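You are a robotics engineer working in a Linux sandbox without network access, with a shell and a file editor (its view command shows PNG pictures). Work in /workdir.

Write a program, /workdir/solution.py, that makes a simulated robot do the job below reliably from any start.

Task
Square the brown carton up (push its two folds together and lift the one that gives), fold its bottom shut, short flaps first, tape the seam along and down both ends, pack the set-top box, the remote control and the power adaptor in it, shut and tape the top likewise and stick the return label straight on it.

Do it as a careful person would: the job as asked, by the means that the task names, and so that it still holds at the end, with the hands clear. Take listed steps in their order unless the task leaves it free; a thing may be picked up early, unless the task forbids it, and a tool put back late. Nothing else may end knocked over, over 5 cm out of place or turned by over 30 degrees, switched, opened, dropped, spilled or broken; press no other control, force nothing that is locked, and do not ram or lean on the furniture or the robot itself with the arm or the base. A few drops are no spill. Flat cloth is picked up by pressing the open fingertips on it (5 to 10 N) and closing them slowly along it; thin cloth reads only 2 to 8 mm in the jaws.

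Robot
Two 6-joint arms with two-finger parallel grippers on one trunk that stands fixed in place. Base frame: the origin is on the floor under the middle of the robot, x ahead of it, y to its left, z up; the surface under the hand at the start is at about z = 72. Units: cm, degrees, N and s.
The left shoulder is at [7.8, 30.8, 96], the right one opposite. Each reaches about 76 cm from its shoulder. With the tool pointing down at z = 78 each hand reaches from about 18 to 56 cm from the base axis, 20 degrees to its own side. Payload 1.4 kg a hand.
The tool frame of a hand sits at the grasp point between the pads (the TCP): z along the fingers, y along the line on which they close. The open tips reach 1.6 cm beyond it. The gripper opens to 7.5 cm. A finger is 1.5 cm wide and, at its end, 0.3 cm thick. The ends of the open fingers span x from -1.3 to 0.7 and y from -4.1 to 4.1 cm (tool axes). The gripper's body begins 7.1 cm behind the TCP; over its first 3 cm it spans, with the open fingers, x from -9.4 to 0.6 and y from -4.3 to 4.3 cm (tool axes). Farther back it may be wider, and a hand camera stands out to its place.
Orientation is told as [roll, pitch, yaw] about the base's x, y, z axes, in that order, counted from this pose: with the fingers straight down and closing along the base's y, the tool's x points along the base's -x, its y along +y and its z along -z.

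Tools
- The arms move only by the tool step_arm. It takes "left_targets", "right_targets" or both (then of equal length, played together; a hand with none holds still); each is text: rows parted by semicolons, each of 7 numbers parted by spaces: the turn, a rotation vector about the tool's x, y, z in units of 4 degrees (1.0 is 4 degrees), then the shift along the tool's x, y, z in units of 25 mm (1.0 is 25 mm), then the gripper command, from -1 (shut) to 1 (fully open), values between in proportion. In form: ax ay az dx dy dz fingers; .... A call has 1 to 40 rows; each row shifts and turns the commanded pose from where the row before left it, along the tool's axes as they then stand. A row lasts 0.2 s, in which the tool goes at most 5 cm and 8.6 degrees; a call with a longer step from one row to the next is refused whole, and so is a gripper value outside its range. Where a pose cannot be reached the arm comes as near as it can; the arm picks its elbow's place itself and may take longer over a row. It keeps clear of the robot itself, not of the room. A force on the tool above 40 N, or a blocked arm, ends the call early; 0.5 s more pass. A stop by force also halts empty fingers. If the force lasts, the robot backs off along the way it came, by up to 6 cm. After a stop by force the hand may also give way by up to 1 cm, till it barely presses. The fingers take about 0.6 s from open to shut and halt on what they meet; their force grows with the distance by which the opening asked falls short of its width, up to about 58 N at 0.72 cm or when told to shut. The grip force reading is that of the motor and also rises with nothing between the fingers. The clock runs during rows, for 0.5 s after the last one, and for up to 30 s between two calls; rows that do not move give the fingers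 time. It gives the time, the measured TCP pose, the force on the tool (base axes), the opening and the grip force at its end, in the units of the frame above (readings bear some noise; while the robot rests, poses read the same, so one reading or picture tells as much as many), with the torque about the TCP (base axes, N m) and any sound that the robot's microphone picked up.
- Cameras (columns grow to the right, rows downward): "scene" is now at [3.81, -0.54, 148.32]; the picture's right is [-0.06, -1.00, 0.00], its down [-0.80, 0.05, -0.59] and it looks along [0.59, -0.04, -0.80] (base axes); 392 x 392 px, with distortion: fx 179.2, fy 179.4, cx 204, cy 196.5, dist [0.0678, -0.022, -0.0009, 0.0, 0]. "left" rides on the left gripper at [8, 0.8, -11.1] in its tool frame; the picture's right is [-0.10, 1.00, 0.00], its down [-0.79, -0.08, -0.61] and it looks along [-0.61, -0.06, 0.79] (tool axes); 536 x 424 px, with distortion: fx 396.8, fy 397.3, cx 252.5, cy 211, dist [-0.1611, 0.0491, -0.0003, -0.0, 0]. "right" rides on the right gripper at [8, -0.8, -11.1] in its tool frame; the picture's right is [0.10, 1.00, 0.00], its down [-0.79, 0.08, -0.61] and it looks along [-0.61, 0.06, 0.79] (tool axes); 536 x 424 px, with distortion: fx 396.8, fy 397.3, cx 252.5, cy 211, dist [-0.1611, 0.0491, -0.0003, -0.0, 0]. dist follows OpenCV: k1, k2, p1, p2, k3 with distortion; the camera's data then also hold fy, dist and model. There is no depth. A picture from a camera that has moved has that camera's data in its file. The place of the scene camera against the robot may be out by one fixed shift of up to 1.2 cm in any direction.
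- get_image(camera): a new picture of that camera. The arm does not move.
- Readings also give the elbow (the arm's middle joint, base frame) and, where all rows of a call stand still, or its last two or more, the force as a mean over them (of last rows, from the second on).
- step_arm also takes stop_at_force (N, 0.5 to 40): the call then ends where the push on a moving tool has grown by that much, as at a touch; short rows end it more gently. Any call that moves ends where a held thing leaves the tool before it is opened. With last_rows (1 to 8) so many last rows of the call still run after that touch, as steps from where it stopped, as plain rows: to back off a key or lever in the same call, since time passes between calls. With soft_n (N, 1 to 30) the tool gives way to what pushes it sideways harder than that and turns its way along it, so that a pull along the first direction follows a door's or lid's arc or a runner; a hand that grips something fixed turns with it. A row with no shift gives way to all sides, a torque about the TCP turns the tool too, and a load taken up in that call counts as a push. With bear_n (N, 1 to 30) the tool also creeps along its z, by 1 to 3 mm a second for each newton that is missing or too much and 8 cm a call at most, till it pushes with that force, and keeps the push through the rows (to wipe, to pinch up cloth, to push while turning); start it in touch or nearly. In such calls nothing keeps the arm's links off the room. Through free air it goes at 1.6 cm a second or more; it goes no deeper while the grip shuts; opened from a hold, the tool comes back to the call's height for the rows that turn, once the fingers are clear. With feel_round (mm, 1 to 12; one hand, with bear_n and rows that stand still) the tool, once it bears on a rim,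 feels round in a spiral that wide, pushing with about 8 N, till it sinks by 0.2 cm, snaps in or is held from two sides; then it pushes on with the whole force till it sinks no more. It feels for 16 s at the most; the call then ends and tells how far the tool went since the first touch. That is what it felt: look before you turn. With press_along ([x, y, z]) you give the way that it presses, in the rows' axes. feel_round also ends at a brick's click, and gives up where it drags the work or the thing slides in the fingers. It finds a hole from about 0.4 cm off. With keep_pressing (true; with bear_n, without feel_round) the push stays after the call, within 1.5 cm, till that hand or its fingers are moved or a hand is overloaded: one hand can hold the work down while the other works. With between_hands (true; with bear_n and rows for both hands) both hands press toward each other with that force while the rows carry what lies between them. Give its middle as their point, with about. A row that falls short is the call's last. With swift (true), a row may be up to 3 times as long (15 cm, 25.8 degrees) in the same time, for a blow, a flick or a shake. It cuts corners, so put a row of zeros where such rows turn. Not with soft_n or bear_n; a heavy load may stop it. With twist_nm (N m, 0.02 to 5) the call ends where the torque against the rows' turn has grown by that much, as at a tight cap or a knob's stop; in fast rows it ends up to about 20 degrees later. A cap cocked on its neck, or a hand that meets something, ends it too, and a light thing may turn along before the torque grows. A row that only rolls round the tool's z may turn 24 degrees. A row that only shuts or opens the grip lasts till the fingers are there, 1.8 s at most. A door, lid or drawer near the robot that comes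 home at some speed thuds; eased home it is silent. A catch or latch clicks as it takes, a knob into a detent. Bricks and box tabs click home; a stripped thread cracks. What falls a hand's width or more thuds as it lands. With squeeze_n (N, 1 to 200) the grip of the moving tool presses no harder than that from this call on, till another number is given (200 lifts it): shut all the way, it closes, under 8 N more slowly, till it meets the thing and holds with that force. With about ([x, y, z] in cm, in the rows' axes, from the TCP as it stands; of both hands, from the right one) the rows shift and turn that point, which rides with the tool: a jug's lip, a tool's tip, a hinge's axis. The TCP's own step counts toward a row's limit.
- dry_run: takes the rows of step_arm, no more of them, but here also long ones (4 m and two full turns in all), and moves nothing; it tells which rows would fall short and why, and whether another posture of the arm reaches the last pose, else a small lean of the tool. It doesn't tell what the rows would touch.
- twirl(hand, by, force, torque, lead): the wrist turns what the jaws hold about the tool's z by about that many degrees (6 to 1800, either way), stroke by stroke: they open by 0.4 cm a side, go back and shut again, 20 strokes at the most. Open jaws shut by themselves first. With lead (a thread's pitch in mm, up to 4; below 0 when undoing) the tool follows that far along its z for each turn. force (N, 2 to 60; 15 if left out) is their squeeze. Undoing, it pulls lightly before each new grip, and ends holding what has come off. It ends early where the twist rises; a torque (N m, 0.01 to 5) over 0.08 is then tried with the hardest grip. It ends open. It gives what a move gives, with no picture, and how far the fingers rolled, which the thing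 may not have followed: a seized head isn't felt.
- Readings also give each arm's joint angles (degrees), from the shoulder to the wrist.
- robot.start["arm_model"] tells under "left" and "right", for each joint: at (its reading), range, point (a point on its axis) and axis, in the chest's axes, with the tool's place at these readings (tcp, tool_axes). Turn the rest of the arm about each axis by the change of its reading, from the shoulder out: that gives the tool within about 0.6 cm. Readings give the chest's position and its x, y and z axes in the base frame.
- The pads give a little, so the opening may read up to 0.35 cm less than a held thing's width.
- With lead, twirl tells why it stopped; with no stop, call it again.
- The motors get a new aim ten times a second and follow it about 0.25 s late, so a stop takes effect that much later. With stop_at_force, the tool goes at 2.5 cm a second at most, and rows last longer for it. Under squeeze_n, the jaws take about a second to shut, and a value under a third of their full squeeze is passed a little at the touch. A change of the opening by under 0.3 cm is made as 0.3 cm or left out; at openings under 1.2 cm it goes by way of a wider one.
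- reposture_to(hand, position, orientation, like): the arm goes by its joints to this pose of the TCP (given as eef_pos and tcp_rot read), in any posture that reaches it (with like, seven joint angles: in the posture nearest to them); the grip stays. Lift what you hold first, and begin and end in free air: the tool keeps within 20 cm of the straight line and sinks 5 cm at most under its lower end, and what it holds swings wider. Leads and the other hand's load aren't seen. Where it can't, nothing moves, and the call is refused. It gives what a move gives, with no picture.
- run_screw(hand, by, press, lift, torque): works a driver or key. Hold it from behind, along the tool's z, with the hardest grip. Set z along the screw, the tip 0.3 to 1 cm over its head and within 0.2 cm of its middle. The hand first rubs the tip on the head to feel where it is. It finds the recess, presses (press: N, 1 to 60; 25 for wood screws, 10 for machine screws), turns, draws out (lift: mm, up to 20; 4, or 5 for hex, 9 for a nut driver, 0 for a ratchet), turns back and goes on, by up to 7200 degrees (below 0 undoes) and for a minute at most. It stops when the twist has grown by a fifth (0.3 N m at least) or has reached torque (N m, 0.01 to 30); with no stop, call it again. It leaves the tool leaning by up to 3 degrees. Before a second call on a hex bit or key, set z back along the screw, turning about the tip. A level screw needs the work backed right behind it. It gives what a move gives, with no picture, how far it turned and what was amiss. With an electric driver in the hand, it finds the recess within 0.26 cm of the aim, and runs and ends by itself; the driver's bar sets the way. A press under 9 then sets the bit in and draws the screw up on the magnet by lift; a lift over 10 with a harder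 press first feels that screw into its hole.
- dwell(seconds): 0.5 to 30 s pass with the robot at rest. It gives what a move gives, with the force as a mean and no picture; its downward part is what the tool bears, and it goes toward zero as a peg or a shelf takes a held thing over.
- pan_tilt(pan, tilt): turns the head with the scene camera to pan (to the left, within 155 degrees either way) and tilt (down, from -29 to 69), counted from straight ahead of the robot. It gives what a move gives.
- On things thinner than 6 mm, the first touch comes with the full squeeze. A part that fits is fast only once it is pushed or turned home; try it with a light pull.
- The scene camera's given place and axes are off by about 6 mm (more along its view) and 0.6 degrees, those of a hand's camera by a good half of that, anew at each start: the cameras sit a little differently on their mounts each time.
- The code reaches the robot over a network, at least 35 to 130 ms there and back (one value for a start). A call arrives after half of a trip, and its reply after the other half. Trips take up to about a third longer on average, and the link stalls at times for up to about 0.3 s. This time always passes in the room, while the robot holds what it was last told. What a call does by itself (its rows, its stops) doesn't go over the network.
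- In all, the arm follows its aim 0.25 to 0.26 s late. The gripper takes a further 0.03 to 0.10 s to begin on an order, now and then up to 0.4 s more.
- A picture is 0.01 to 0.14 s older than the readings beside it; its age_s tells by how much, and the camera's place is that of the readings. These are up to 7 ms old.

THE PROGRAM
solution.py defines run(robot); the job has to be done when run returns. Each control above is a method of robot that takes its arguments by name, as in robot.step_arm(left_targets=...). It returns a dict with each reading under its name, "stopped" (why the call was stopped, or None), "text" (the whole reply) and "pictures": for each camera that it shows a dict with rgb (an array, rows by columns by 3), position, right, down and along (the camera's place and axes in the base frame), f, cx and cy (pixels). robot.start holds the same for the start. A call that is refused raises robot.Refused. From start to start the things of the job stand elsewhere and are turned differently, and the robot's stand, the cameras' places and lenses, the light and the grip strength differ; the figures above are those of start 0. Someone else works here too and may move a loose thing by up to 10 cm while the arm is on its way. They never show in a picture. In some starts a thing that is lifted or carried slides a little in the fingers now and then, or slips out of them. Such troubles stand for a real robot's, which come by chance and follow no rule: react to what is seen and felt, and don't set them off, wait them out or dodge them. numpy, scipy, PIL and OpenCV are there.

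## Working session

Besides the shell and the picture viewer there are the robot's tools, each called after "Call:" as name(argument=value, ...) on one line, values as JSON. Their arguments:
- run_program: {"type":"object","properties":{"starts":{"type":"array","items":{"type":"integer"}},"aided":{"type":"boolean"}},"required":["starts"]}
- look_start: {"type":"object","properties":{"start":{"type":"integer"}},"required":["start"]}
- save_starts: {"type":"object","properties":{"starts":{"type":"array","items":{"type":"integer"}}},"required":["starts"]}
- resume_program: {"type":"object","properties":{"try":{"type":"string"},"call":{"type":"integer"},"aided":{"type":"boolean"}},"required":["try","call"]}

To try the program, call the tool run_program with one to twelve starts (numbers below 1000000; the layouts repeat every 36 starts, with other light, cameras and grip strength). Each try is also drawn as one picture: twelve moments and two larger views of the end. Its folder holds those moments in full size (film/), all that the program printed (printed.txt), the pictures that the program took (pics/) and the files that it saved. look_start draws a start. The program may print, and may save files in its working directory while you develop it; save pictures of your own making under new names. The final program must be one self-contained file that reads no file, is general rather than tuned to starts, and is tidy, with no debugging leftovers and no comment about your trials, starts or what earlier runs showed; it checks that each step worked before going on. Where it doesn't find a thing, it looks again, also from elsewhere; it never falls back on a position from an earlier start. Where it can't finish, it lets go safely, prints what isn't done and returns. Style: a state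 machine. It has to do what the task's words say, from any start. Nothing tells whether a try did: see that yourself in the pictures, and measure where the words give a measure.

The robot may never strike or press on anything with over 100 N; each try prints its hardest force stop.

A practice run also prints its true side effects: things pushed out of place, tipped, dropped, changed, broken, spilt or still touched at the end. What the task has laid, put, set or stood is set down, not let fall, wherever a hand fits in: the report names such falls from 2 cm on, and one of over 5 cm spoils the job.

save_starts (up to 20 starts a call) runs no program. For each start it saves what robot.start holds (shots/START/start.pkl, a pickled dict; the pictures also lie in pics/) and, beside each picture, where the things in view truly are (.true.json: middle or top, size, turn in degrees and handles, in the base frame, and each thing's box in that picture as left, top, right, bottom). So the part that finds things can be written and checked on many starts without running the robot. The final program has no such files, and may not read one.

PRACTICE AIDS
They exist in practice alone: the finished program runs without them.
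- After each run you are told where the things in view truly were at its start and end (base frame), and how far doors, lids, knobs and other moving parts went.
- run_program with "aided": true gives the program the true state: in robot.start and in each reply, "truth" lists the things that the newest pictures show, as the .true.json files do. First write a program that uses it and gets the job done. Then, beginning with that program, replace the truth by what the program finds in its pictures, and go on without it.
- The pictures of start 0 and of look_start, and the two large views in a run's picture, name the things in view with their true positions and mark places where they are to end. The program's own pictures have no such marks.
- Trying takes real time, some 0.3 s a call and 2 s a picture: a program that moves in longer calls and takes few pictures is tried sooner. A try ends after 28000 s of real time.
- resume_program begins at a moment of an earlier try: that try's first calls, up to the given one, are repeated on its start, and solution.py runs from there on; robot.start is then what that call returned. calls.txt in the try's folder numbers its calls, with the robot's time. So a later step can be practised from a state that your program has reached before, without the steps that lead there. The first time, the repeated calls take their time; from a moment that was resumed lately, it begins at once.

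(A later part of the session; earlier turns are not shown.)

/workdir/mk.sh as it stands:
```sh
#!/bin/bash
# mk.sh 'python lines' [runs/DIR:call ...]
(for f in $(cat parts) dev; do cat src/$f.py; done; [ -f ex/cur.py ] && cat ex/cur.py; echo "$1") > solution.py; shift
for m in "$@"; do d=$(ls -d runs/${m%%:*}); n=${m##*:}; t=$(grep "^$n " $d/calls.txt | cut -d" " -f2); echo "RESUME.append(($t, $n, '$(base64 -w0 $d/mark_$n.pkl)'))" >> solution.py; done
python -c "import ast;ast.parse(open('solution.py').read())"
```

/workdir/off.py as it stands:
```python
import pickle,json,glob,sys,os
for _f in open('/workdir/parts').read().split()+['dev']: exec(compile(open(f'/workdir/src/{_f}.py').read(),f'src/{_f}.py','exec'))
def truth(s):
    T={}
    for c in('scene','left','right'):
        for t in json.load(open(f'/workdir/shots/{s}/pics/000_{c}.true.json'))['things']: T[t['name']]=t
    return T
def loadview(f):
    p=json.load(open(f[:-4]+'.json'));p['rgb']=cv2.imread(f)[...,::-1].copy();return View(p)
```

```bash
cd /workdir && cat src/moves.py
```

```text
# ---------------------------------------------------------------- handling things

class Handler(Planner):
    """The moves that the steps are made of."""

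    def go(self, ways, **options):
        if not self.arms.move(ways, **options):
            raise Trouble("an arm was stopped")

    def through(self, stops, **options):
        """Moves through a list of stops, each with an aim for the same hands."""
        self.go({hand: [stop[hand] for stop in stops] for hand in stops[0]}, **options)

    def holding(self, hand):
        return hand in self.held and abs(self.arms.opening(hand) - self.held[hand][0].width) < 0.8

    def pick(self, thing, grasp):
        arms, hand, gap = self.arms, grasp.hand, min(WIDEST, thing.width + 3)
        self.rest(OTHER[hand])
        self.come_to(thing, {hand: grasp.hover(thing, gap)})
        self.go({hand: grasp.aim(thing, gap).but(3.5 * Z)}, speed=2)
        self.look_closely(thing, hand)
        self.go({hand: grasp.aim(thing, gap).but(3.2 * Z)})
        self.go({hand: grasp.aim(thing, gap)}, speed=1)
        arms.settle(hand, tries=1)
        arms.grip(hand, 0)
        self.held[hand] = (thing, grasp)
        if not self.holding(hand):
            raise Trouble(f"the {thing.name} was missed")
        arms.load[hand] = grasp.load(thing)
        self.go({hand: grasp.hover(thing, 0)}, speed=1.5)
        self.check_hold(hand)

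    def check_hold(self, hand):
        if not self.holding(hand):
            raise Trouble(f"the {self.held[hand][0].name} has slipped out")

    def release(self, hand, place, gap):
        """Opens the hand on a thing that has come to stand at a place."""
        thing, _ = self.held.pop(hand)
        vars(thing).update(vars(place))
        self.arms.load[hand] = Load()
        self.arms.grip(hand, gap)

    def put(self, hand, place):
        arms, (thing, grasp) = self.arms, self.held[hand]
        arms.travel({hand: grasp.hover(place, 0)}, self.obstacles())
        self.check_hold(hand)
        self.go({hand: grasp.aim(place, 0).but(2 * Z)}, speed=2)
        arms.settle(hand)
        self.go({hand: grasp.aim(place, 0).but(-0.3 * Z)}, speed=0.6)
        self.release(hand, place, min(WIDEST, thing.width + 3))
        self.go({hand: grasp.hover(place, None)}, speed=2)

    def direct_grasp(self, thing, wanted):
        grasp, spare = best_of(wanted, lambda grasp: [self.grasp_room(grasp, thing, thing)], 1.0)
        return grasp if spare > 0.15 else None

    def relay(self, thing, wanted, ideal):
        """Sets a thing where one of the wanted grasps can take it, or draws it nearer if no hand can pinch it."""
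        plan = self.plan_relay(thing, wanted, ideal)
        if plan is not None:
            self.pick(thing, plan[0])
            self.put(plan[0].hand, plan[1])
        elif isinstance(thing, Item):
            self.draw_near(thing)
        else:
            raise Trouble(f"the {thing.name} is out of reach")

    def take(self, thing, wanted, ideal):
        """Takes a thing with one of the wanted grasps, after moving it to where that can be done; tells the hand."""
        for _ in range(4):
            grasp = self.direct_grasp(thing, wanted)
            if grasp is not None:
                self.pick(thing, grasp)
                return grasp.hand
            self.relay(thing, wanted, ideal)
        raise Trouble(f"the {thing.name} cannot be taken")

    def drag(self, thing, goal, points, push):
        """Slides a thing over the table under the fingertips."""
        frames, spare = self.plan_drag(thing, goal, points)
        if spare < -0.3:
            raise Trouble(f"the {thing.name} is out of reach")

        def stop(share, up=0.0, push=0.0):
            return {hand: dragging_aim(thing.towards(goal, share), points[hand], frames[hand], up, push) for hand in points}

        self.come_to(thing, stop(0, 5))
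        self.through([stop(0, 1), stop(0, 0, push)], speed=1, hold=1)
        self.through([stop(share, 0, push) for share in np.linspace(0.2, 1, 5)], speed=1, hold=2)
        self.through([stop(1), stop(1, 5)], speed=1.5)
        vars(thing).update(at=goal.at, yaw=goal.yaw)

    def draw_near(self, item):
        """Drags an item to the nearest place where a hand can pinch it."""
        grasps = [Grasp(hand, point, R) for point, R in item.holds() for hand in SIDE if abs(R[2, 1]) < 0.05]

        def spares(option):
            place, hand = option
            yield 0.5 + min(self.space(item, item.towards(place, share)) + 2 * (share < 0.3) for share in np.linspace(0.1, 1, 10))
            yield max(self.grasp_room(grasp, item, place) for grasp in grasps)
            yield self.plan_drag(item, place, {hand: 0 * X})[1]

        places = self.places(item, np.arange(26, 66, 3), np.arange(-60, 28, 3), [item.yaw], lambda place: norm(place.at - item.at), 2)
        (place, hand), _ = best_of(((place, hand) for place in places if norm(place.at - item.at) > 3 for hand in SIDE), spares, 1.0)
        self.rest(OTHER[hand])
        self.drag(item, place, {hand: 0.5 * item.R.T @ unit(item.at - place.at)}, 4)
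        self.locate(item, self.views(hand))

    def lead(self, goal):
        """Holds the carton between the fingertips by its end walls and leads it to a goal."""
        arms, carton = self.arms, self.carton
        frames, spare = self.plan_clamp(carton, goal)
        if spare < -0.8:
            raise Trouble("the carton is out of reach")

        def stop(stage, off=0.0, push=0.0, up=0.0):
            return {hand: clamp_aim(hand, frames[hand], stage, off, push).but(up * Z) for hand in SIDE}

        self.come_to(carton, stop(Stage(carton, goal, 0), 3.2, up=2))
        way, push = stages(carton, goal), 6 if carton.taped else 4
        self.go(stop(way[0], 2), speed=2)
        arms.settle(*SIDE)
        self.through([stop(way[0]), stop(way[0], push=push)], speed=0.7, hold=2)
        if abs(norm(arms.now("left").tip - arms.now("right").tip) - Carton.LENGTH) > 1.6:
            raise Trouble("the carton is not between the fingers")
        self.through([stop(stage, push=push) for stage in way[1:]], speed=1.5, spin=4, hold=2)
        self.through([stop(way[-1]), stop(way[-1], 2.5), stop(way[-1], 3.2, up=2)], speed=1.5)
        vars(carton).update(at=goal.at, yaw=goal.yaw)
        self.rest()

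    def make_ready(self, yaws, spare):
        """Slides the carton to a place where the next step has room, unless it stands at one."""
        now = spare(self.carton)
        if now < 0.4:
            goal, then = self.plan_station(self.carton, yaws, spare)
            if then > now + 0.2:
                self.lead(goal)
                self.look_round()

    def fold(self, flaps, way, rests):
        """Bends two flaps in from outside and holds them till the creases have set."""
        carton = self.carton
        frames, spare = self.plan_folding(carton, flaps)
        if spare < -1:
            raise Trouble("the flaps are out of reach")

        def stop(angle, off=0.0, push=0.0, up=0.0):
            return {hand: flap_aim(carton, k, frames[hand], angle, off, push and push + extra[hand]).but(up * Z) for hand, k in flaps.items()}

        extra = dict.fromkeys(SIDE, 0.0)
        self.come_to(carton, stop(0, 2.5, up=3))
        self.go(stop(0, 1.8), speed=2)
        self.arms.settle(*SIDE)
        self.go(stop(0), speed=1)
        for angle, push in way:
            self.go(stop(angle, push=push), speed=1)
            extra = {hand: float(np.clip(extra[hand] + 2.5 * self.arms.lag(hand), 0, 5)) for hand in SIDE}
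        self.arms.dwell(20)
        reached = all(self.arms.lag(hand) < 1.5 for hand in SIDE)
        self.through([stop(angle - 4) for angle, _ in way[:5:-1]] + [stop(75, up=4), stop(0, 2.5, up=3)], speed=1.5)
        if not reached:
            raise Trouble("a flap has not gone down")
        carton.flaps = carton.flaps.copy()
        carton.flaps[list(flaps.values())] = rests
        self.rest()

    def let_go(self):
        """Backs both hands off, sets down what they hold and brings them to rest."""
        arms = self.arms
        for hand in SIDE:
            arms.resync(hand)
            if hand in self.held and not self.holding(hand):
                del self.held[hand]
                arms.load[hand] = Load()
                arms.grip(hand, WIDEST)
            aim = arms.aim[hand]
            ways = [aim.but(7 * unit(Z - share * aim.R[:, 2])) for share in (1, 0, 5)] + [aim.but(3 * Z), aim]
            arms.move({hand: best_of(ways, lambda way: [room(hand, way, self.obstacles())], 1.0)[0]}, speed=1.5)
        for hand in list(self.held):
            self.put(hand, self.held[hand][0])
        self.rest()
```

```bash
cd /workdir && cat src/job.py src/dev.py
```

```text
# ---------------------------------------------------------------- the job

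class Job(Handler):
    """Each state does one step, checks it and returns the next state."""

    WORK_YAWS, TAPE_YAWS, LABEL_YAWS = (95, 85, 105), (130, 124, 136), (130, 115, 145, 100)
    MOST_VISITS = {"make_room": 9, "tumble": 12, "pack": 14}

    def survey(self):
        self.rest()
        self.arms.reply = self.arms.robot.pan_tilt(pan=-18, tilt=58)
        views = self.views()
        self.table = Table(views[0])
        for thing in self.things():
            self.locate(thing, views)
        flat = self.eyes.calibrate(self.carton, self.obstacles() + [Block.between((0, -200, 0), (200, 200, TABLE + 8))])
        if flat is None:
            raise Trouble("the cameras do not agree")
        self.carton, views = flat, self.views()
        self.table = Table(views[0])
        for thing in self.things()[1:]:
            self.locate(thing, views)
        self.taping = [Grasp("right", *next(self.gun.holds()))]
        self.parking = vec(self.table.front + 22, self.table.right, 0)
        return self.park_gun

    def park_gun(self):
        """Lays the gun at the table's right end, turned so that it can be taken for taping."""
        self.look_round()
        plan = self.plan_relay(self.gun, self.taping, self.parking)
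        if plan is None:
            raise Trouble("the tape gun is out of reach")
        self.pick(self.gun, plan[0])
        self.gun_home = self.gun_home or self.gun.but()
        self.put("right", plan[1])
        return self.make_room

    def make_room(self):
        """Drags the flat carton to where both hands get at its folds."""
        self.rest()
        self.look_round()
        flat = self.carton

        def cost(place):
            return 0.5 * abs(place.at[0] - 43) + 0.3 * abs(place.at[1] + 21) + 0.3 * abs(place.yaw + 90)

        def spares(place):
            yield 2.5 + min(self.space(flat, flat.towards(place, k / 6)) for k in range(1, 6))
            yield self.plan_squaring(place)[2]

        goal, spare = best_of(self.places(flat, np.arange(37, 56, 3), np.arange(-36, -12, 2), (-90, -82, -98), cost, 1), spares, 1.0)
        if self.plan_squaring(flat)[2] > 0.5 and (goal is None or cost(flat) < cost(goal) + 4):
            return self.square
        if spare < 0:
            self.clear_area(flat.but(at=vec(max(43, self.table.front + 12), self.table.left - 46, 0), yaw=-90))
            return self.make_room
        goal = flat.towards(goal, min(1, 50 / abs(goal.yaw - flat.yaw + 1e-6)))
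        pairs = [{"left": -point, "right": point} for point in (11 * X, vec(9, -8, 0), vec(9, 8, 0), -9 * Y, 9 * Y)]
        self.drag(flat, goal, best_of(pairs, lambda points: [self.plan_drag(flat, goal, points)[1]], 1.0)[0], 6)
        return self.make_room

    def clear_area(self, place):
        """Moves the item that is most in the way of a place for the carton."""
        item = min((item for item in self.items if item.floor == TABLE), key=lambda item: clearance(item.balls(), place.blocks()))
        self.reserved = [Block(block.centre, block.size + 4, block.R) for block in place.blocks()]
        try:
            self.relay(item, [Grasp(hand, *hold) for hold in item.holds() for hand in SIDE], item.at)
        finally:
            self.reserved = []

    def square(self):
        """Pushes the folds together, lifts the one that gives and bends the walls past square, as they spring back."""
        arms, flat = self.arms, self.carton
        pitch, slide, _ = self.plan_squaring(flat)
        along, raised = heading(flat.yaw), dict.fromkeys(SIDE, 0.0)

        def stop(angle, push=0.0, off=0.0, up=0.0):
            return {hand: squaring_aim(hand, flat, pitch[hand], slide, angle, push, raised[hand] + up).but(-SIDE[hand] * off * along)
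                    for hand in SIDE}

        self.come_to(flat, stop(0, off=1.2, up=5))
        along = heading(flat.yaw)
        self.go(stop(0, off=1.0, up=1.5), speed=2)
        arms.settle(*SIDE)
        self.go({hand: aim.but(push=-1.5 * Z) for hand, aim in stop(0, off=1.0, up=-0.3).items()}, speed=0.7, hold=1)
        for hand, aim in stop(0).items():
            raised[hand] = float(np.clip(arms.now(hand).tip[2] - aim.tip[2], -0.8, 0.8)) + 0.15
        self.through([stop(0, off=1.0, up=0.4), stop(0, up=0.2), stop(2, 3)], speed=0.7, hold=1)
        for push in (14, 17, 20, 22, 24):
            self.go(stop(8, push), speed=1, hold=1)
            if arms.now("right").tip[2] > TABLE + raised["right"] + 1.0:
                break
        else:
            raise Trouble("the fold does not give")
        self.through([stop(*row) for row in ((20, 14), (35, 12), (50, 9), (70, 7), (90, 6), (100, 6), (112, 6))], speed=1, hold=1)

        def pressing(angle, push, off=0.0):
            return stop(angle)["right"].but(off * unit(along + Z), push=-push * Z)

        self.go({"right": pressing(114, 7)}, speed=1)
        left = arms.aim["left"]
        self.go({"left": [left.slack(0.7 * Z - 2 * along), left.slack(4 * Z - 6 * along)]}, speed=1.5)
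        self.go({"right": [pressing(angle, 6) for angle in (122, 130, 137)]}, speed=1)
        arms.dwell(15)
        self.go({"right": [pressing(angle, 0, off) for angle, off in ((130, 0), (118, 0.3), (105, 1), (92, 2), (80, 3))]}, speed=1.5)
        squared = Carton(flat.at + (slide - 7.5) * along, flat.yaw + 180).but(known=True)
        self.carton = squared.but()
        self.rest()
        self.look_round([squared, flat])
        if isinstance(self.carton, FlatCarton):
            raise Trouble("the carton has fallen flat again")
        return self.tumble

    def tumble(self):
        """Looks how the carton lies, and tips it a quarter turn away from the robot unless the right end is up."""
        carton = self.carton
        if not carton.taped:
            self.look_round([carton.but(tumbles=k) for k in (0, 1)])
        else:
            tumbles = ("taped", "plain", "open").index(carton.top_in(self.look_round())) + 1
            self.look_round([carton.but(tumbles=tumbles, skew=0.0, flaps=np.full(4, 90.0 * (tumbles == 1)))])
        if carton.tumbles == (3 if carton.taped else 1):
            return self.pack if carton.taped else self.fold_short

        def tumble_room(place):
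            return self.plan_clamp(place, place.tumbled())[1]

        def short_room(place):
            return self.plan_folding(place, SHORT_FLAPS)[1]

        next_room = (short_room, tumble_room, self.packing_room)[carton.tumbles]
        goal, _ = self.plan_station(carton.tumbled(), self.WORK_YAWS, next_room)
        if goal is None or self.plan_clamp(carton, goal)[1] < 0.2:
            self.make_ready(self.WORK_YAWS, tumble_room)
            goal, _ = self.plan_station(carton.tumbled(), self.WORK_YAWS, next_room)
        if goal is None:
            raise Trouble("there is no room to turn the carton")
        self.lead(goal)
        return self.tumble

    def fold_short(self):
        self.look_round()
        self.make_ready(self.WORK_YAWS, lambda place: self.plan_folding(place, SHORT_FLAPS)[1])
        self.fold(SHORT_FLAPS, SHORT_FOLD, 87)
        return self.fold_long

    def fold_long(self):
        self.look_round()
        self.make_ready(self.TAPE_YAWS, lambda place: min(self.plan_taping(place)[2], self.plan_folding(place, LONG_FLAPS)[1]))
        self.fold(LONG_FLAPS, LONG_FOLD, 53)
        return self.tape

    def tape(self):
        """Runs the gun up one end wall, along the seam and down the other, while the left hand holds the flaps down."""
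        arms, carton = self.arms, self.carton
        self.look_round()
        self.make_ready(self.TAPE_YAWS, lambda place: self.plan_taping(place)[2])
        self.take(self.gun, self.taping, self.parking)
        straddle, steady, _ = self.plan_taping(carton)

        def roll(*rows):
            arms.heard = ""
            self.through([{"right": roller_aim(carton, *row)} for row in rows], speed=0.7, hold=2)
            self.check_hold("right")
            return arms.heard

        arms.travel({"right": roller_aim(carton, -17, 3, -10)}, self.obstacles())
        self.come_to(carton, {"left": straddle_aim(carton, straddle, 7.5)})
        self.go({"left": straddle_aim(carton, straddle, 6), "right": roller_aim(carton, *TAPE_UP[0])}, speed=1.5)
        arms.settle(*SIDE)
        self.go({"left": [straddle_aim(carton, straddle, up, push) for up, push in ((3.7, 2), (2.2, 7), (0.7, 12), (0.5, 15))]}, speed=1)
        if "rip" not in roll(*TAPE_UP[1:]):
            raise Trouble("the tape has not stuck to the end wall")
        roll(*TAPE_ON)
        left = arms.aim["left"]
        self.go({"left": [left.slack(), left.slack(3 * Z + 2 * carton.along, 0)]}, speed=1)
        arms.travel({"left": steady_aim(carton, steady, 3)}, self.obstacles(carton) + [carton.body()])
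        arms.settle("left")
        self.go({"left": steady_aim(carton, steady, 0, 15)}, speed=1)
        roll(*TAPE_DOWN)
        up = TAPE_DOWN[-1][1]
        for _ in range(6):
            rest = arms.now("right").point[2] - carton.height - TAIL
            if rest < 0.3:
                break
            up -= min(0.7 * rest + 0.1, 1.2)
            roll((12.4, up, 47, -4.5, 1))
        cut = any("snap" in roll((12.4, up, lean, -4, 1)) for lean in (41, 35, 29, 21))
        roll(*TAPE_OFF)
        self.go({"left": [steady_aim(carton, steady, 0), steady_aim(carton, steady, 4).but(2 * carton.away)]}, speed=1)
        self.put("right", self.gun)
        self.rest()
        if carton.top_in(self.look_round()) != "taped":
            raise Trouble("the tape does not hold the flaps")
        carton.flaps = np.full(4, 90.0)
        if not cut:
            raise Trouble("the tape's end is loose")
        return self.tumble if carton.tumbles == 1 else self.peel

    def packing_room(self, place):
        return min(self.packing_grasps(self.items[0], place)[1] + 0.3, self.plan_folding(place, SHORT_FLAPS)[1])

    def pack(self):
        """Lowers the next item into the carton."""
        arms, carton = self.arms, self.carton
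        item = next((item for item in self.items if item.floor == TABLE), None)
        if item is None:
            return self.fold_short
        self.rest()
        self.look_round()
        self.locate(item, self.views())
        self.make_ready(self.WORK_YAWS, self.packing_room)
        hand = self.take(item, self.packing_grasps(item, carton)[0], vec(38, 2, 0))
        grasp = self.held[hand][1]
        place, lean, _ = self.plan_packing(item, grasp, carton)
        self.come_to(carton, {hand: packing_way(grasp, place, carton, lean)[0]})
        self.check_hold(hand)
        place, lean, _ = self.plan_packing(item, grasp, carton)
        way = packing_way(grasp, place, carton, lean)
        for aim in way[:-1]:
            self.go({hand: aim}, speed=1.5)
            arms.settle(hand, tries=1)
        self.go({hand: way[-1].but(-0.3 * Z)}, speed=0.6)
        self.release(hand, place, item.width + 0.9)
        self.go({hand: packing_way(grasp, place, carton, lean, item.width + 0.9)[-2::-1]}, speed=1.5)
        return self.pack

    def peel(self):
        """Pinches the label's free end and draws it off the feeder."""
        arms, feeder = self.arms, self.feeder
        self.rest()
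        self.look_round()
        self.make_ready(self.LABEL_YAWS, lambda place: min(self.plan_labelling(place)[-1], self.home_room(place)))
        self.come_to(feeder, {"left": self.eyes.lookouts("left", feeder.point(0 * X), self.obstacles(), 1, (20, 30), (40, 80))[0]})
        R, *self.laying, spare = self.plan_labelling(self.carton)
        if spare < -0.8:
            raise Trouble("the label is out of reach")
        arms.grip("left", 2.5)
        arms.travel({"left": peeling_aim(feeder, R, 5, 2.5)}, self.obstacles())
        self.check_unmoved(feeder)
        self.go({"left": peeling_aim(feeder, R, 2.5, 2.5)}, speed=1)
        arms.settle("left")
        for back in (0, 0.6):
            self.go({"left": peeling_aim(feeder, R, back, 2.5)}, speed=0.5)
            arms.settle("left")
            arms.grip("left", 0)
            if arms.opening("left") < 0.2:
                break
            arms.grip("left", 2.5)
        else:
            raise Trouble("the fingers catch the feeder's lip")
        self.go({"left": peeling_aim(feeder, R, 9.5)}, speed=0.7)
        arms.load["left"] = Load(placed(Block(4.5 * unit(R[:, 2] * (1, 0, 1)), (8, 6, 3)).balls(3), TIP, R.T))
        return self.stick

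    def stick(self):
        """Lays the label on the carton, sets it straight, tacks its far end down and lets go of the near one."""
        arms, (laying, across, pressing) = self.arms, self.laying
        hover = label_place(self.carton, across)
        self.come_to(self.carton, {"left": laying_aim(hover, laying, 8), "right": dab_aim(hover, pressing, 5, up=9)})
        place = label_place(self.carton, across)
        self.label, aim, arms.load["left"] = place.but(raised=1.5), place, Load()
        for _ in range(3):
            self.go({"left": laying_aim(aim, laying, 6)}, speed=1)
            arms.settle("left")
            self.go({"left": [laying_aim(aim, laying, up) for up in (4, 3, 2, 1)]}, speed=0.5)
            if not self.spot(self.label, self.views("right"), within=6):
                self.go({"left": laying_aim(aim, laying, 8)}, speed=1)
                return self.peel
            if abs(self.label.yaw - place.yaw) < 2.5 and abs((self.label.at - place.at) @ self.carton.away) < 0.6:
                break
            self.go({"left": [laying_aim(aim, laying, up) for up in (2, 4, 6)]}, speed=0.7)
            twist = place.yaw - self.label.yaw
            aim = aim.but(at=place.at + turn(Z, twist) @ (aim.at - self.label.at), yaw=aim.yaw + twist)
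        self.go({"right": dab_aim(self.label, pressing, 4, up=2)}, speed=1.5)
        arms.settle("right")
        self.go({"right": dabs(self.label, pressing, (4, 2.4, 0.6), (0,))[:-2]}, speed=1)
        self.go({"left": laying_aim(aim, laying, 1, 1.0)}, hold=3)
        self.go({"left": laying_aim(aim, laying, 1.3, 1.0, 3)}, speed=0.4)
        self.go({"left": laying_aim(aim, laying, 5, 1.0, 5), "right": dab_aim(self.label, pressing, 0.6, up=2)}, speed=1)
        self.label.raised = 0.0
        return self.press

    def press(self):
        """Presses the label on all over."""
        pressing = self.laying[2]
        self.rest("left")
        self.come_to(self.label, {"right": dab_aim(self.label, pressing, 4, up=8)})
        self.go({"right": dab_aim(self.label, pressing, 0, up=2)}, speed=1.5)
        self.go({"right": dabs(self.label, pressing, (0, -1.4, -2.8, -4.2, 1.4, 2.8, 4.2), (0, 2, -2))}, speed=1.2)
        self.go({"right": dab_aim(self.label, pressing, 4, up=8)}, speed=2)
        self.look_closely(self.label, "right")
        if abs(wrap(self.label.yaw - self.carton.yaw, 180)) > 6:
            print("the label sits askew")
        self.label.pressed = True
        self.rest()
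        return self.return_gun

    def return_gun(self):
        self.look_round()
        self.make_ready(self.LABEL_YAWS, self.home_room)
        home = self.gun_home
        wanted = [grasp for grasp in (Grasp("right", *hold) for hold in self.gun.holds()) if self.grasp_room(grasp, self.gun, home) > 0.2]
        self.put(self.take(self.gun, wanted, self.parking), home)
        self.gun_home = None
        self.rest()
        return None

    def undone(self):
        """The parts of the job that are still to do."""
        carton, squared = self.carton, isinstance(self.carton, Carton)
        parts = {"square the carton up": squared, "shut and tape its bottom": squared and carton.taped,
                 **{f"pack the {item.name}": item.floor > TABLE for item in self.items},
                 "shut and tape its top": squared and carton.tumbles == 3 and carton.flaps.min() == 90,
                 "stick the label on": self.label is not None and self.label.pressed, "put the tape gun back": self.gun_home is None}
        return [part for part, done in parts.items() if not done]

    def step(self, state):
        """Runs a state. After trouble the hands let go, and the same state comes again."""
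        troubles = (Trouble, self.arms.robot.Refused)
        try:
            return state()
        except troubles as trouble:
            print(f"{state.__name__}: {trouble}")
        try:
            self.let_go()
        except troubles as trouble:
            print(f"letting go: {trouble}")
        return state

    def run(self, state):
        visits = collections.Counter()
        while state is not None and visits[state] < self.MOST_VISITS.get(state.__name__, 6):
            visits[state] += 1
            state = self.step(state)
        print("Not done: " + ", ".join(self.undone()) if self.undone() else "The carton is packed, taped and labelled.")


def run(robot):
    job = Job(robot)
    job.run(job.survey)


import pickle, base64, time, io, zlib
np.set_printoptions(precision=2, suppress=True, linewidth=200)
def f1(v): return ' '.join('%.1f' % x for x in np.ravel(v))
def to_rpy(R): return Rotation.from_matrix(R @ DOWN).as_euler("xyz", degrees=True)
def frame(T):
    g = lambda n: T.get('brown carton ' + n if n else 'brown carton')
    u = next(vec(*g(n)['axis']) * s for n, s in (('back bottom flap', 1), ('front bottom flap', -1), ('back top flap', -1), ('front top flap', 1)) if g(n))
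    v = next(-vec(*g(n)['axis']) for n in ('left wall', 'back wall', 'right wall') if g(n))
    u = unit(u); v = unit(v - (v @ u) * u); w = np.cross(u, v)
    cs = [vec(*g(n)['centre']) + o for n, o in (('left wall', 10.85 * u), ('right wall', -10.85 * u)) if g(n)] or [vec(*g(n)['centre']) + o for n, o in (('back wall', -7.6 * w), ('', 7.6 * w)) if g(n)]
    return np.mean(cs, 0), u, v, w
class Spy:
    def __init__(s, robot, n=0): s._r, s.n, s.start, s.T, s.log = robot, n, robot.start, {}, []
    def __getattr__(s, k):
        f = getattr(s._r, k)
        def g(*a, **kw):
            s.n += 1; r = f(*a, **kw)
            if r.get('truth'): s.T = {t['name']: t for t in r['truth']}; s.log.append((s.n, s.T))
            if r.get('stopped'): print('STOP', s.n, r['stopped'])
            for l in r.get('text', '').split('\n'):
                if 'out of reach' in l: print('  #%d' % s.n, l[:5], l[50:110])
                elif 'heard' in l and set(l[7:].split(', ')) != {'rip'}: print('#%d' % s.n, l[7:50], end='; ')
            s.last = r
            return r
        return g
class Plain(pickle.Pickler):
    def reducer_override(s, o):
        if isinstance(o, Spy): return str, ('ROBOT',)
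        if type(o).__module__ == Aim.__module__ and not isinstance(o, type) and hasattr(o, '__dict__') and not callable(o): return dict, ({'__cls': type(o).__name__, '__d': o.__dict__},)
        return NotImplemented
def revive(o, robot, seen=None):
    seen = {} if seen is None else seen
    if isinstance(o, str) and o == 'ROBOT': return robot
    if isinstance(o, dict):
        if '__cls' in o:
            if id(o) not in seen:
                seen[id(o)] = x = object.__new__(globals()[o['__cls']]); x.__dict__.update(revive(o['__d'], robot, seen))
                if isinstance(x, Block): x.__init__(x.centre, x.size, x.R)
            return seen[id(o)]
        return {k: revive(v, robot, seen) for k, v in o.items()}
    if isinstance(o, (list, tuple)): return type(o)(revive(v, robot, seen) for v in o)
    return o
RESUME = []
QUIET = ('park_gun', 'peel', 'stick', 'return_gun'); STOP_AT = None; TRACE = SLOW = ()
class Dev(Job):
    def say(s, *a, **k): print(*a, flush=True, **k)
    def true_carton(s):
        T = s.arms.robot.T
        try: c, u, v, w = frame(T)
        except Exception: return '?'
        g = lambda n: T.get('brown carton ' + n, {}).get('now')
        sk = g('left wall') or g('right wall') or 180 - (g('back wall') or 180)
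        if isinstance(s.carton, FlatCarton):
            if 'brown carton inside' not in T: return 'flat? w%.0f' % sk
            t = T['brown carton inside']; return 'flat e[%s %.1f] w%.0f' % (f1((s.carton.at - vec(*t['top']) - 4.2 * heading(t['yaw'] + 90) - 7.5 * heading(t['yaw']) - s.gauge)[:2]), s.carton.yaw - t['yaw'], sk)
        end = 'bottom' if s.carton.tumbles < 2 else 'top'
        fl = ','.join('-' if g(f'{n} {end} flap') is None else '%.0f' % g(f'{n} {end} flap') for n in ('left', 'right', 'front', 'back'))
        return 'T%d @%.0f,%.0f,%.0f e[%s %.1f] w%.0f/%.0f f%s' % (s.carton.tumbles, *s.carton.at[:2], s.carton.yaw, f1(s.carton.centre - c - s.gauge), wrap(s.carton.yaw - bearing(u), 180), sk, 90 + s.carton.skew, fl)
    def go(s, ways, **o):
        try: super().go(ways, **o)
        finally:
            if s.name in TRACE:
                last = {h: w[-1] if isinstance(w, list) else w for h, w in ways.items()}
                s.say(s.arms.robot.n, ' | '.join('%s z%.1f d[%s] P[%s] F[%s] r%.0f' % (h[0], s.arms.now(h).tip[2], f1(s.arms.now(h).p + s.arms.now(h).R @ a.at - a.point), ' '.join('%.0f' % x for x in a.push), ' '.join('%.0f' % x for x in s.arms.reply[h + '_force']), norm(rotvec(s.arms.now(h).R @ a.R.T))) for h, a in last.items()))
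    def through(s, stops, **o):
        if s.name in SLOW:
            for x in stops: s.go(x, **{k: v for k, v in o.items() if k != 'hold'}); s.arms.robot.get_image(camera='scene'); s.say('   ', s.tilt())
        else: super().through(stops, **o)
    def tilt(s):
        try: c, u, v, w = frame(s.arms.robot.T); return 'c[%s] v[%s] %s' % (f1(c + s.gauge), f1(v), s.true_carton().split(' w')[1])
        except Exception: return '?'
    def onlabel(s):
        T = s.arms.robot.T; L = T.get('return label')
        try: c, u, v, w = frame(T); u = u * np.sign(u @ s.carton.along)
        except Exception: return '?'
        return L and 'L[%s] y%.0f t%s' % (f1(np.array([u, np.cross(u, Z), Z]) @ (vec(*L['centre']) - c)), wrap(L['yaw'] - 90 - bearing(u), 180), L.get('tilt'))
    def inbox(s):
        T = s.arms.robot.T; c = s.carton
        return ' '.join('%s[%s %.0f]' % (t.name[:3], f1(np.array([c.along, c.away, Z]) @ (vec(*T[t.name]['centre']) + s.gauge - level(c.at, TABLE))), wrap(T[t.name]['yaw'] - c.yaw, 180)) for t in s.items if t.name in T and t.floor > TABLE)
    def step(s, state):
        s.name = name = state.__name__; n = s.arms.robot.n
        b = io.BytesIO(); Plain(b).dump((s, name)); open('mark_%d.pkl' % n, 'wb').write(zlib.compress(b.getvalue()))
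        s.count[name] = s.count.get(name, 0) + 1
        if any(x in (name, (name, s.count[name])) for x in (STOP_AT if isinstance(STOP_AT, list) else [STOP_AT])): return None
        try: return super().step(state)
        finally:
            if name == 'survey' and 'brown carton inside' in s.arms.robot.T:
                t = s.arms.robot.T['brown carton inside']; s.gauge = level(s.carton.at - vec(*t['top']) - 4.2 * heading(t['yaw'] + 90) - 7.5 * heading(t['yaw'])); s.say('gauge', f1(s.gauge[:2]))
            elif s.arms.robot.T and name == 'pack': s.say('%d pack:' % n, s.true_carton(), s.inbox())
            elif s.arms.robot.T and name == 'press': s.say('%d press:' % n, s.onlabel())
            elif s.arms.robot.T and name in QUIET: s.say('%d %s;' % (n, name), end=' ')
            elif s.arms.robot.T: s.say('%d %s:' % (n, name), s.true_carton())
            else: s.say('%d %s' % (n, name), end='; ')
def run(robot):
    spy = Spy(robot)
    for t, n, blob in RESUME:
        if abs(robot.start['t'] - t) < 0.3 or len(RESUME) == 1:
            spy.n = n; job, name = revive(pickle.loads(zlib.decompress(base64.b64decode(blob))), spy); job.arms.reply = robot.start; job.count = {}
            return job.run(getattr(job, name))
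    job = Dev(spy); job.gauge = np.zeros(3); job.count = {}
    job.run(job.survey)
```

```bash
cd /workdir && cat t_dry.py t_way.py && cat fake.py && ./mk.sh ""
```

```text
from fake import *
def _cmd(s,h,a): s.last_q[h]=solve_arm(h,a.p,a.R)[0]; return a.p,a.R
Arms.command=_cmd
class Dry(Job):
    def views(s,*h): return []
    def look_round(s,guesses=None):
        if guesses and isinstance(guesses[-1],Carton) and not s.carton.taped: guesses=[g for g in guesses if g.tumbles==s.tt]
        s.spot(s.carton,[],guesses)
    tt=0
    def spot(s,thing,views,guesses=None,within=0):
        if guesses: g=guesses[0]; thing.__class__,thing.__dict__=type(g),dict(vars(g),known=True)
        return True
    def holding(s,h): return h in s.held
    def go(s,ways,**o):
        s.arms.heard='snap rip'
        for h,w in ways.items():
            for a in (w if isinstance(w,list) else [w]):
                if margin(h,a)<0: s.o+=' !%s%.0f'%(h[0],margin(h,a))
        super().go(ways,**o)
    def pick(s,t,g): s.o+=' %s%.0f/%.1f'%(g.hand[0].upper(),math.degrees(math.acos(-g.R[2,2])),s.grasp_room(g,t,t)); super().pick(t,g)
    def put(s,h,p): s.o+='>%.0f,%.0f'%tuple(p.at[:2])*isinstance(p,Item); super().put(h,p)
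    def drag(s,t,g,*a): s.o+=' drag%.0f'%t.way_from(g); super().drag(t,g,*a)
    def lead(s,g): s.o+=" %s%.0f,%.0f,%.0f/%.1f"%("st"[g.tumbles-s.carton.tumbles],*g.at[:2],g.yaw,s.plan_clamp(s.carton,g)[1]); super().lead(g); s.tt=g.tumbles
    def check_unmoved(s,t): pass
    def peel(s): r=super().peel(); s.o+=' L%.1f'%s.plan_labelling(s.carton)[-1]; return r
    def fold(s,f,*a): s.o+=' f%.1f'%s.plan_folding(s.carton,f)[1]; super().fold(f,*a)
    def tape(s): s.o+=' T%.1f'%s.plan_taping(s.carton)[2]; return super().tape()
    def release(s,h,p,g):
        if p.floor>TABLE: s.o+=' P%.1f'%s.plan_packing(*s.held[h],s.carton)[2]
        super().release(h,p,g)
Carton.top_in=lambda c,v: 'taped' if sys._getframe(1).f_code.co_name=='tape' else ('taped','plain','open')[b.tt-1]
_tr=Arms.travel
def travel(s,goals,blocks):
    try: _tr(s,goals,blocks)
    except Trouble:
        b.dbg=(goals,blocks); raise
Arms.travel=travel
def dry(k):
    global b
    b=world(k,Dry); b.o=''; t0=time.time()
    if k==8: b.gun.at[1]=-57
    b.gun_home,b.taping=None,[Grasp("right",*next(b.gun.holds()))]; b.parking=vec(b.table.front+22,b.table.right+6,0); b.rest()
    st=b.park_gun
    try:
        for n in range(45):
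            if st: st=st(); b.o+=' |'
    except Trouble as e: b.o+=' TROUBLE %s %s'%(st.__name__,e)
    print(k,b.o.replace(' |','|'),'%.0fs %.0fs'%(time.time()-t0,b.arms.robot.t),flush=True)

    return b
if __name__=='__main__':
    for k in map(int,sys.argv[1:]): dry(k)
from t_dry import *
for k in map(int,sys.argv[1:]):
    b=dry(k); goals,blocks=b.dbg; A=b.arms
    for h,g in goals.items():
        o=A.balls(OTHER[h]); held=A.load[h].balls
        for n,a in (('from',A.aim[h]),('to',g)):
            q,m=solve_arm(h,a.p,a.R)
            print(h,n,f1(a.tip),'q',f1(q),'m%.0f'%m,'room %.1f'%room(h,a,blocks,held=held,other=o,ease=1.5),'own %.1f'%clearance(hand_balls(a,held=held),TRUNK),[round(clearance(arm_balls(h,a,held),[x]),1) for x in [STAND]+blocks],'other %.1f'%apart(arm_balls(h,a,held),o))
from off import *
class Fake:
    """ideal arms; pictures replayed from a run folder"""
    class Refused(Exception): pass
    def __init__(s, start, folder=None):
        s.start = pickle.load(open(f'/workdir/shots/{start}/start.pkl', 'rb')); s.r = dict(s.start); s.r['stopped'] = None; s.r['text'] = ''; s.t = 0
        s.pics = sorted(glob.glob(f'{folder}/pics/*.png'))[3:] if folder else []
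        s.pose = {h: (vec(*s.r[h + '_eef_pos']), Rotation.from_euler('xyz', s.r[h + '_tcp_rot'], degrees=True).as_matrix() @ DOWN) for h in SIDE}; s.width = {h: 0 for h in SIDE}
    def step_arm(s, left_targets=None, right_targets=None, **k):
        for h, t in (('left', left_targets), ('right', right_targets)):
            if not t: continue
            p, R = s.pose[h]
            for row in t.split(';'):
                v = vec(*map(float, row.split())); p = p + R @ v[3:6] * 2.5; R = R @ from_rotvec(v[:3] * 4)
            s.pose[h] = p, R; s.r[h + '_eef_pos'] = list(p); s.r[h + '_tcp_rot'] = list(to_rpy(R)); s.r[h + '_opening'] = max(s.width[h], (v[6] + 1) * 3.75)
        s.t += 0.5 + 0.2 * len((left_targets or right_targets).split(';')); s.r['t'] = s.t
        return dict(s.r)
    def pan_tilt(s, **k): return dict(s.r)
    def dwell(s, seconds): s.t += seconds; return dict(s.r)
    def get_image(s, camera):
        f = s.pics.pop(0); assert camera in f, (camera, f)
        p = json.load(open(f[:-4] + '.json')); p['rgb'] = cv2.imread(f)[..., ::-1].copy()
        return dict(s.r, pictures={camera: p})
def drawn(v, faces, scale=1.0, pts=None, flip=False):
    im = cv2.resize(np.clip(v.rgb[..., ::-1] * 150 * (.5 + .5 * v.open[..., None]), 0, 255).astype(np.uint8), None, fx=scale, fy=scale, interpolation=cv2.INTER_CUBIC if scale > 1 else cv2.INTER_AREA)
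    for q in v.project(faces): cv2.polylines(im, [np.round(((np.clip(q, -2000, 2000) + .5) * scale - .5) * 16).astype(np.int32)], True, (0, 255, 255), 1, cv2.LINE_AA, 4)
    return im[::-1, ::-1].copy() if flip else im
def sheetpng(ims, cols, out='/workdir/v/a.png'):
    H = max(i.shape[0] for i in ims); W = max(i.shape[1] for i in ims); ims = [cv2.copyMakeBorder(i, 0, H - i.shape[0], 0, W - i.shape[1], 0) for i in ims]
    while len(ims) % cols: ims.append(ims[0] * 0)
    cv2.imwrite(out, np.vstack([np.hstack(ims[i:i + cols]) for i in range(0, len(ims), cols)]))
def world(s, C=None):
    d = pickle.load(open('/workdir/layouts.pkl', 'rb'))[s]; b = (C or Planner)(Fake(s)); tb = b.table = object.__new__(Table)
    tb.front, tb.left = d['front'], d['left']; tb.back, tb.right = tb.front + 68, tb.left - 87
    tb.leaflet = Block.between((d['lx'], d['ly'] - 46, TABLE), (120, d['ly'], 104))
    b.carton = FlatCarton(*d['flat']); b.gun = Gun(*d['blue tape gun']); b.feeder = Feeder(d['return label'][0], d['return label'][1] + 90)
    b.items = [C(*d[C.name]) for C in (SetTopBox, Remote, Adaptor)]
    for t in b.things(): t.known = True
    return b
def loadmark(run, n):
    f = glob.glob(f'/workdir/runs/{run}/mark_{n}.pkl')[0]
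    return revive(pickle.loads(zlib.decompress(open(f, 'rb').read())), Fake(0))[0]
def runview(job, f, rest=True):
    """a picture of a run as the program saw it (arms at rest masked)"""
    cam = f.split('_')[-1][:-4]; v = loadview(f); E = job.eyes
    v.at, v.R = E.place(cam, E.told(cam, v), E.fix[cam], job.arms.offset.get(cam))
    if cam == 'scene' and rest: v = v.without(sum((arm_parts(h, rest_aim(h)) for h in SIDE), []), .9)
    v.balance(E.colour[cam]); return v
```

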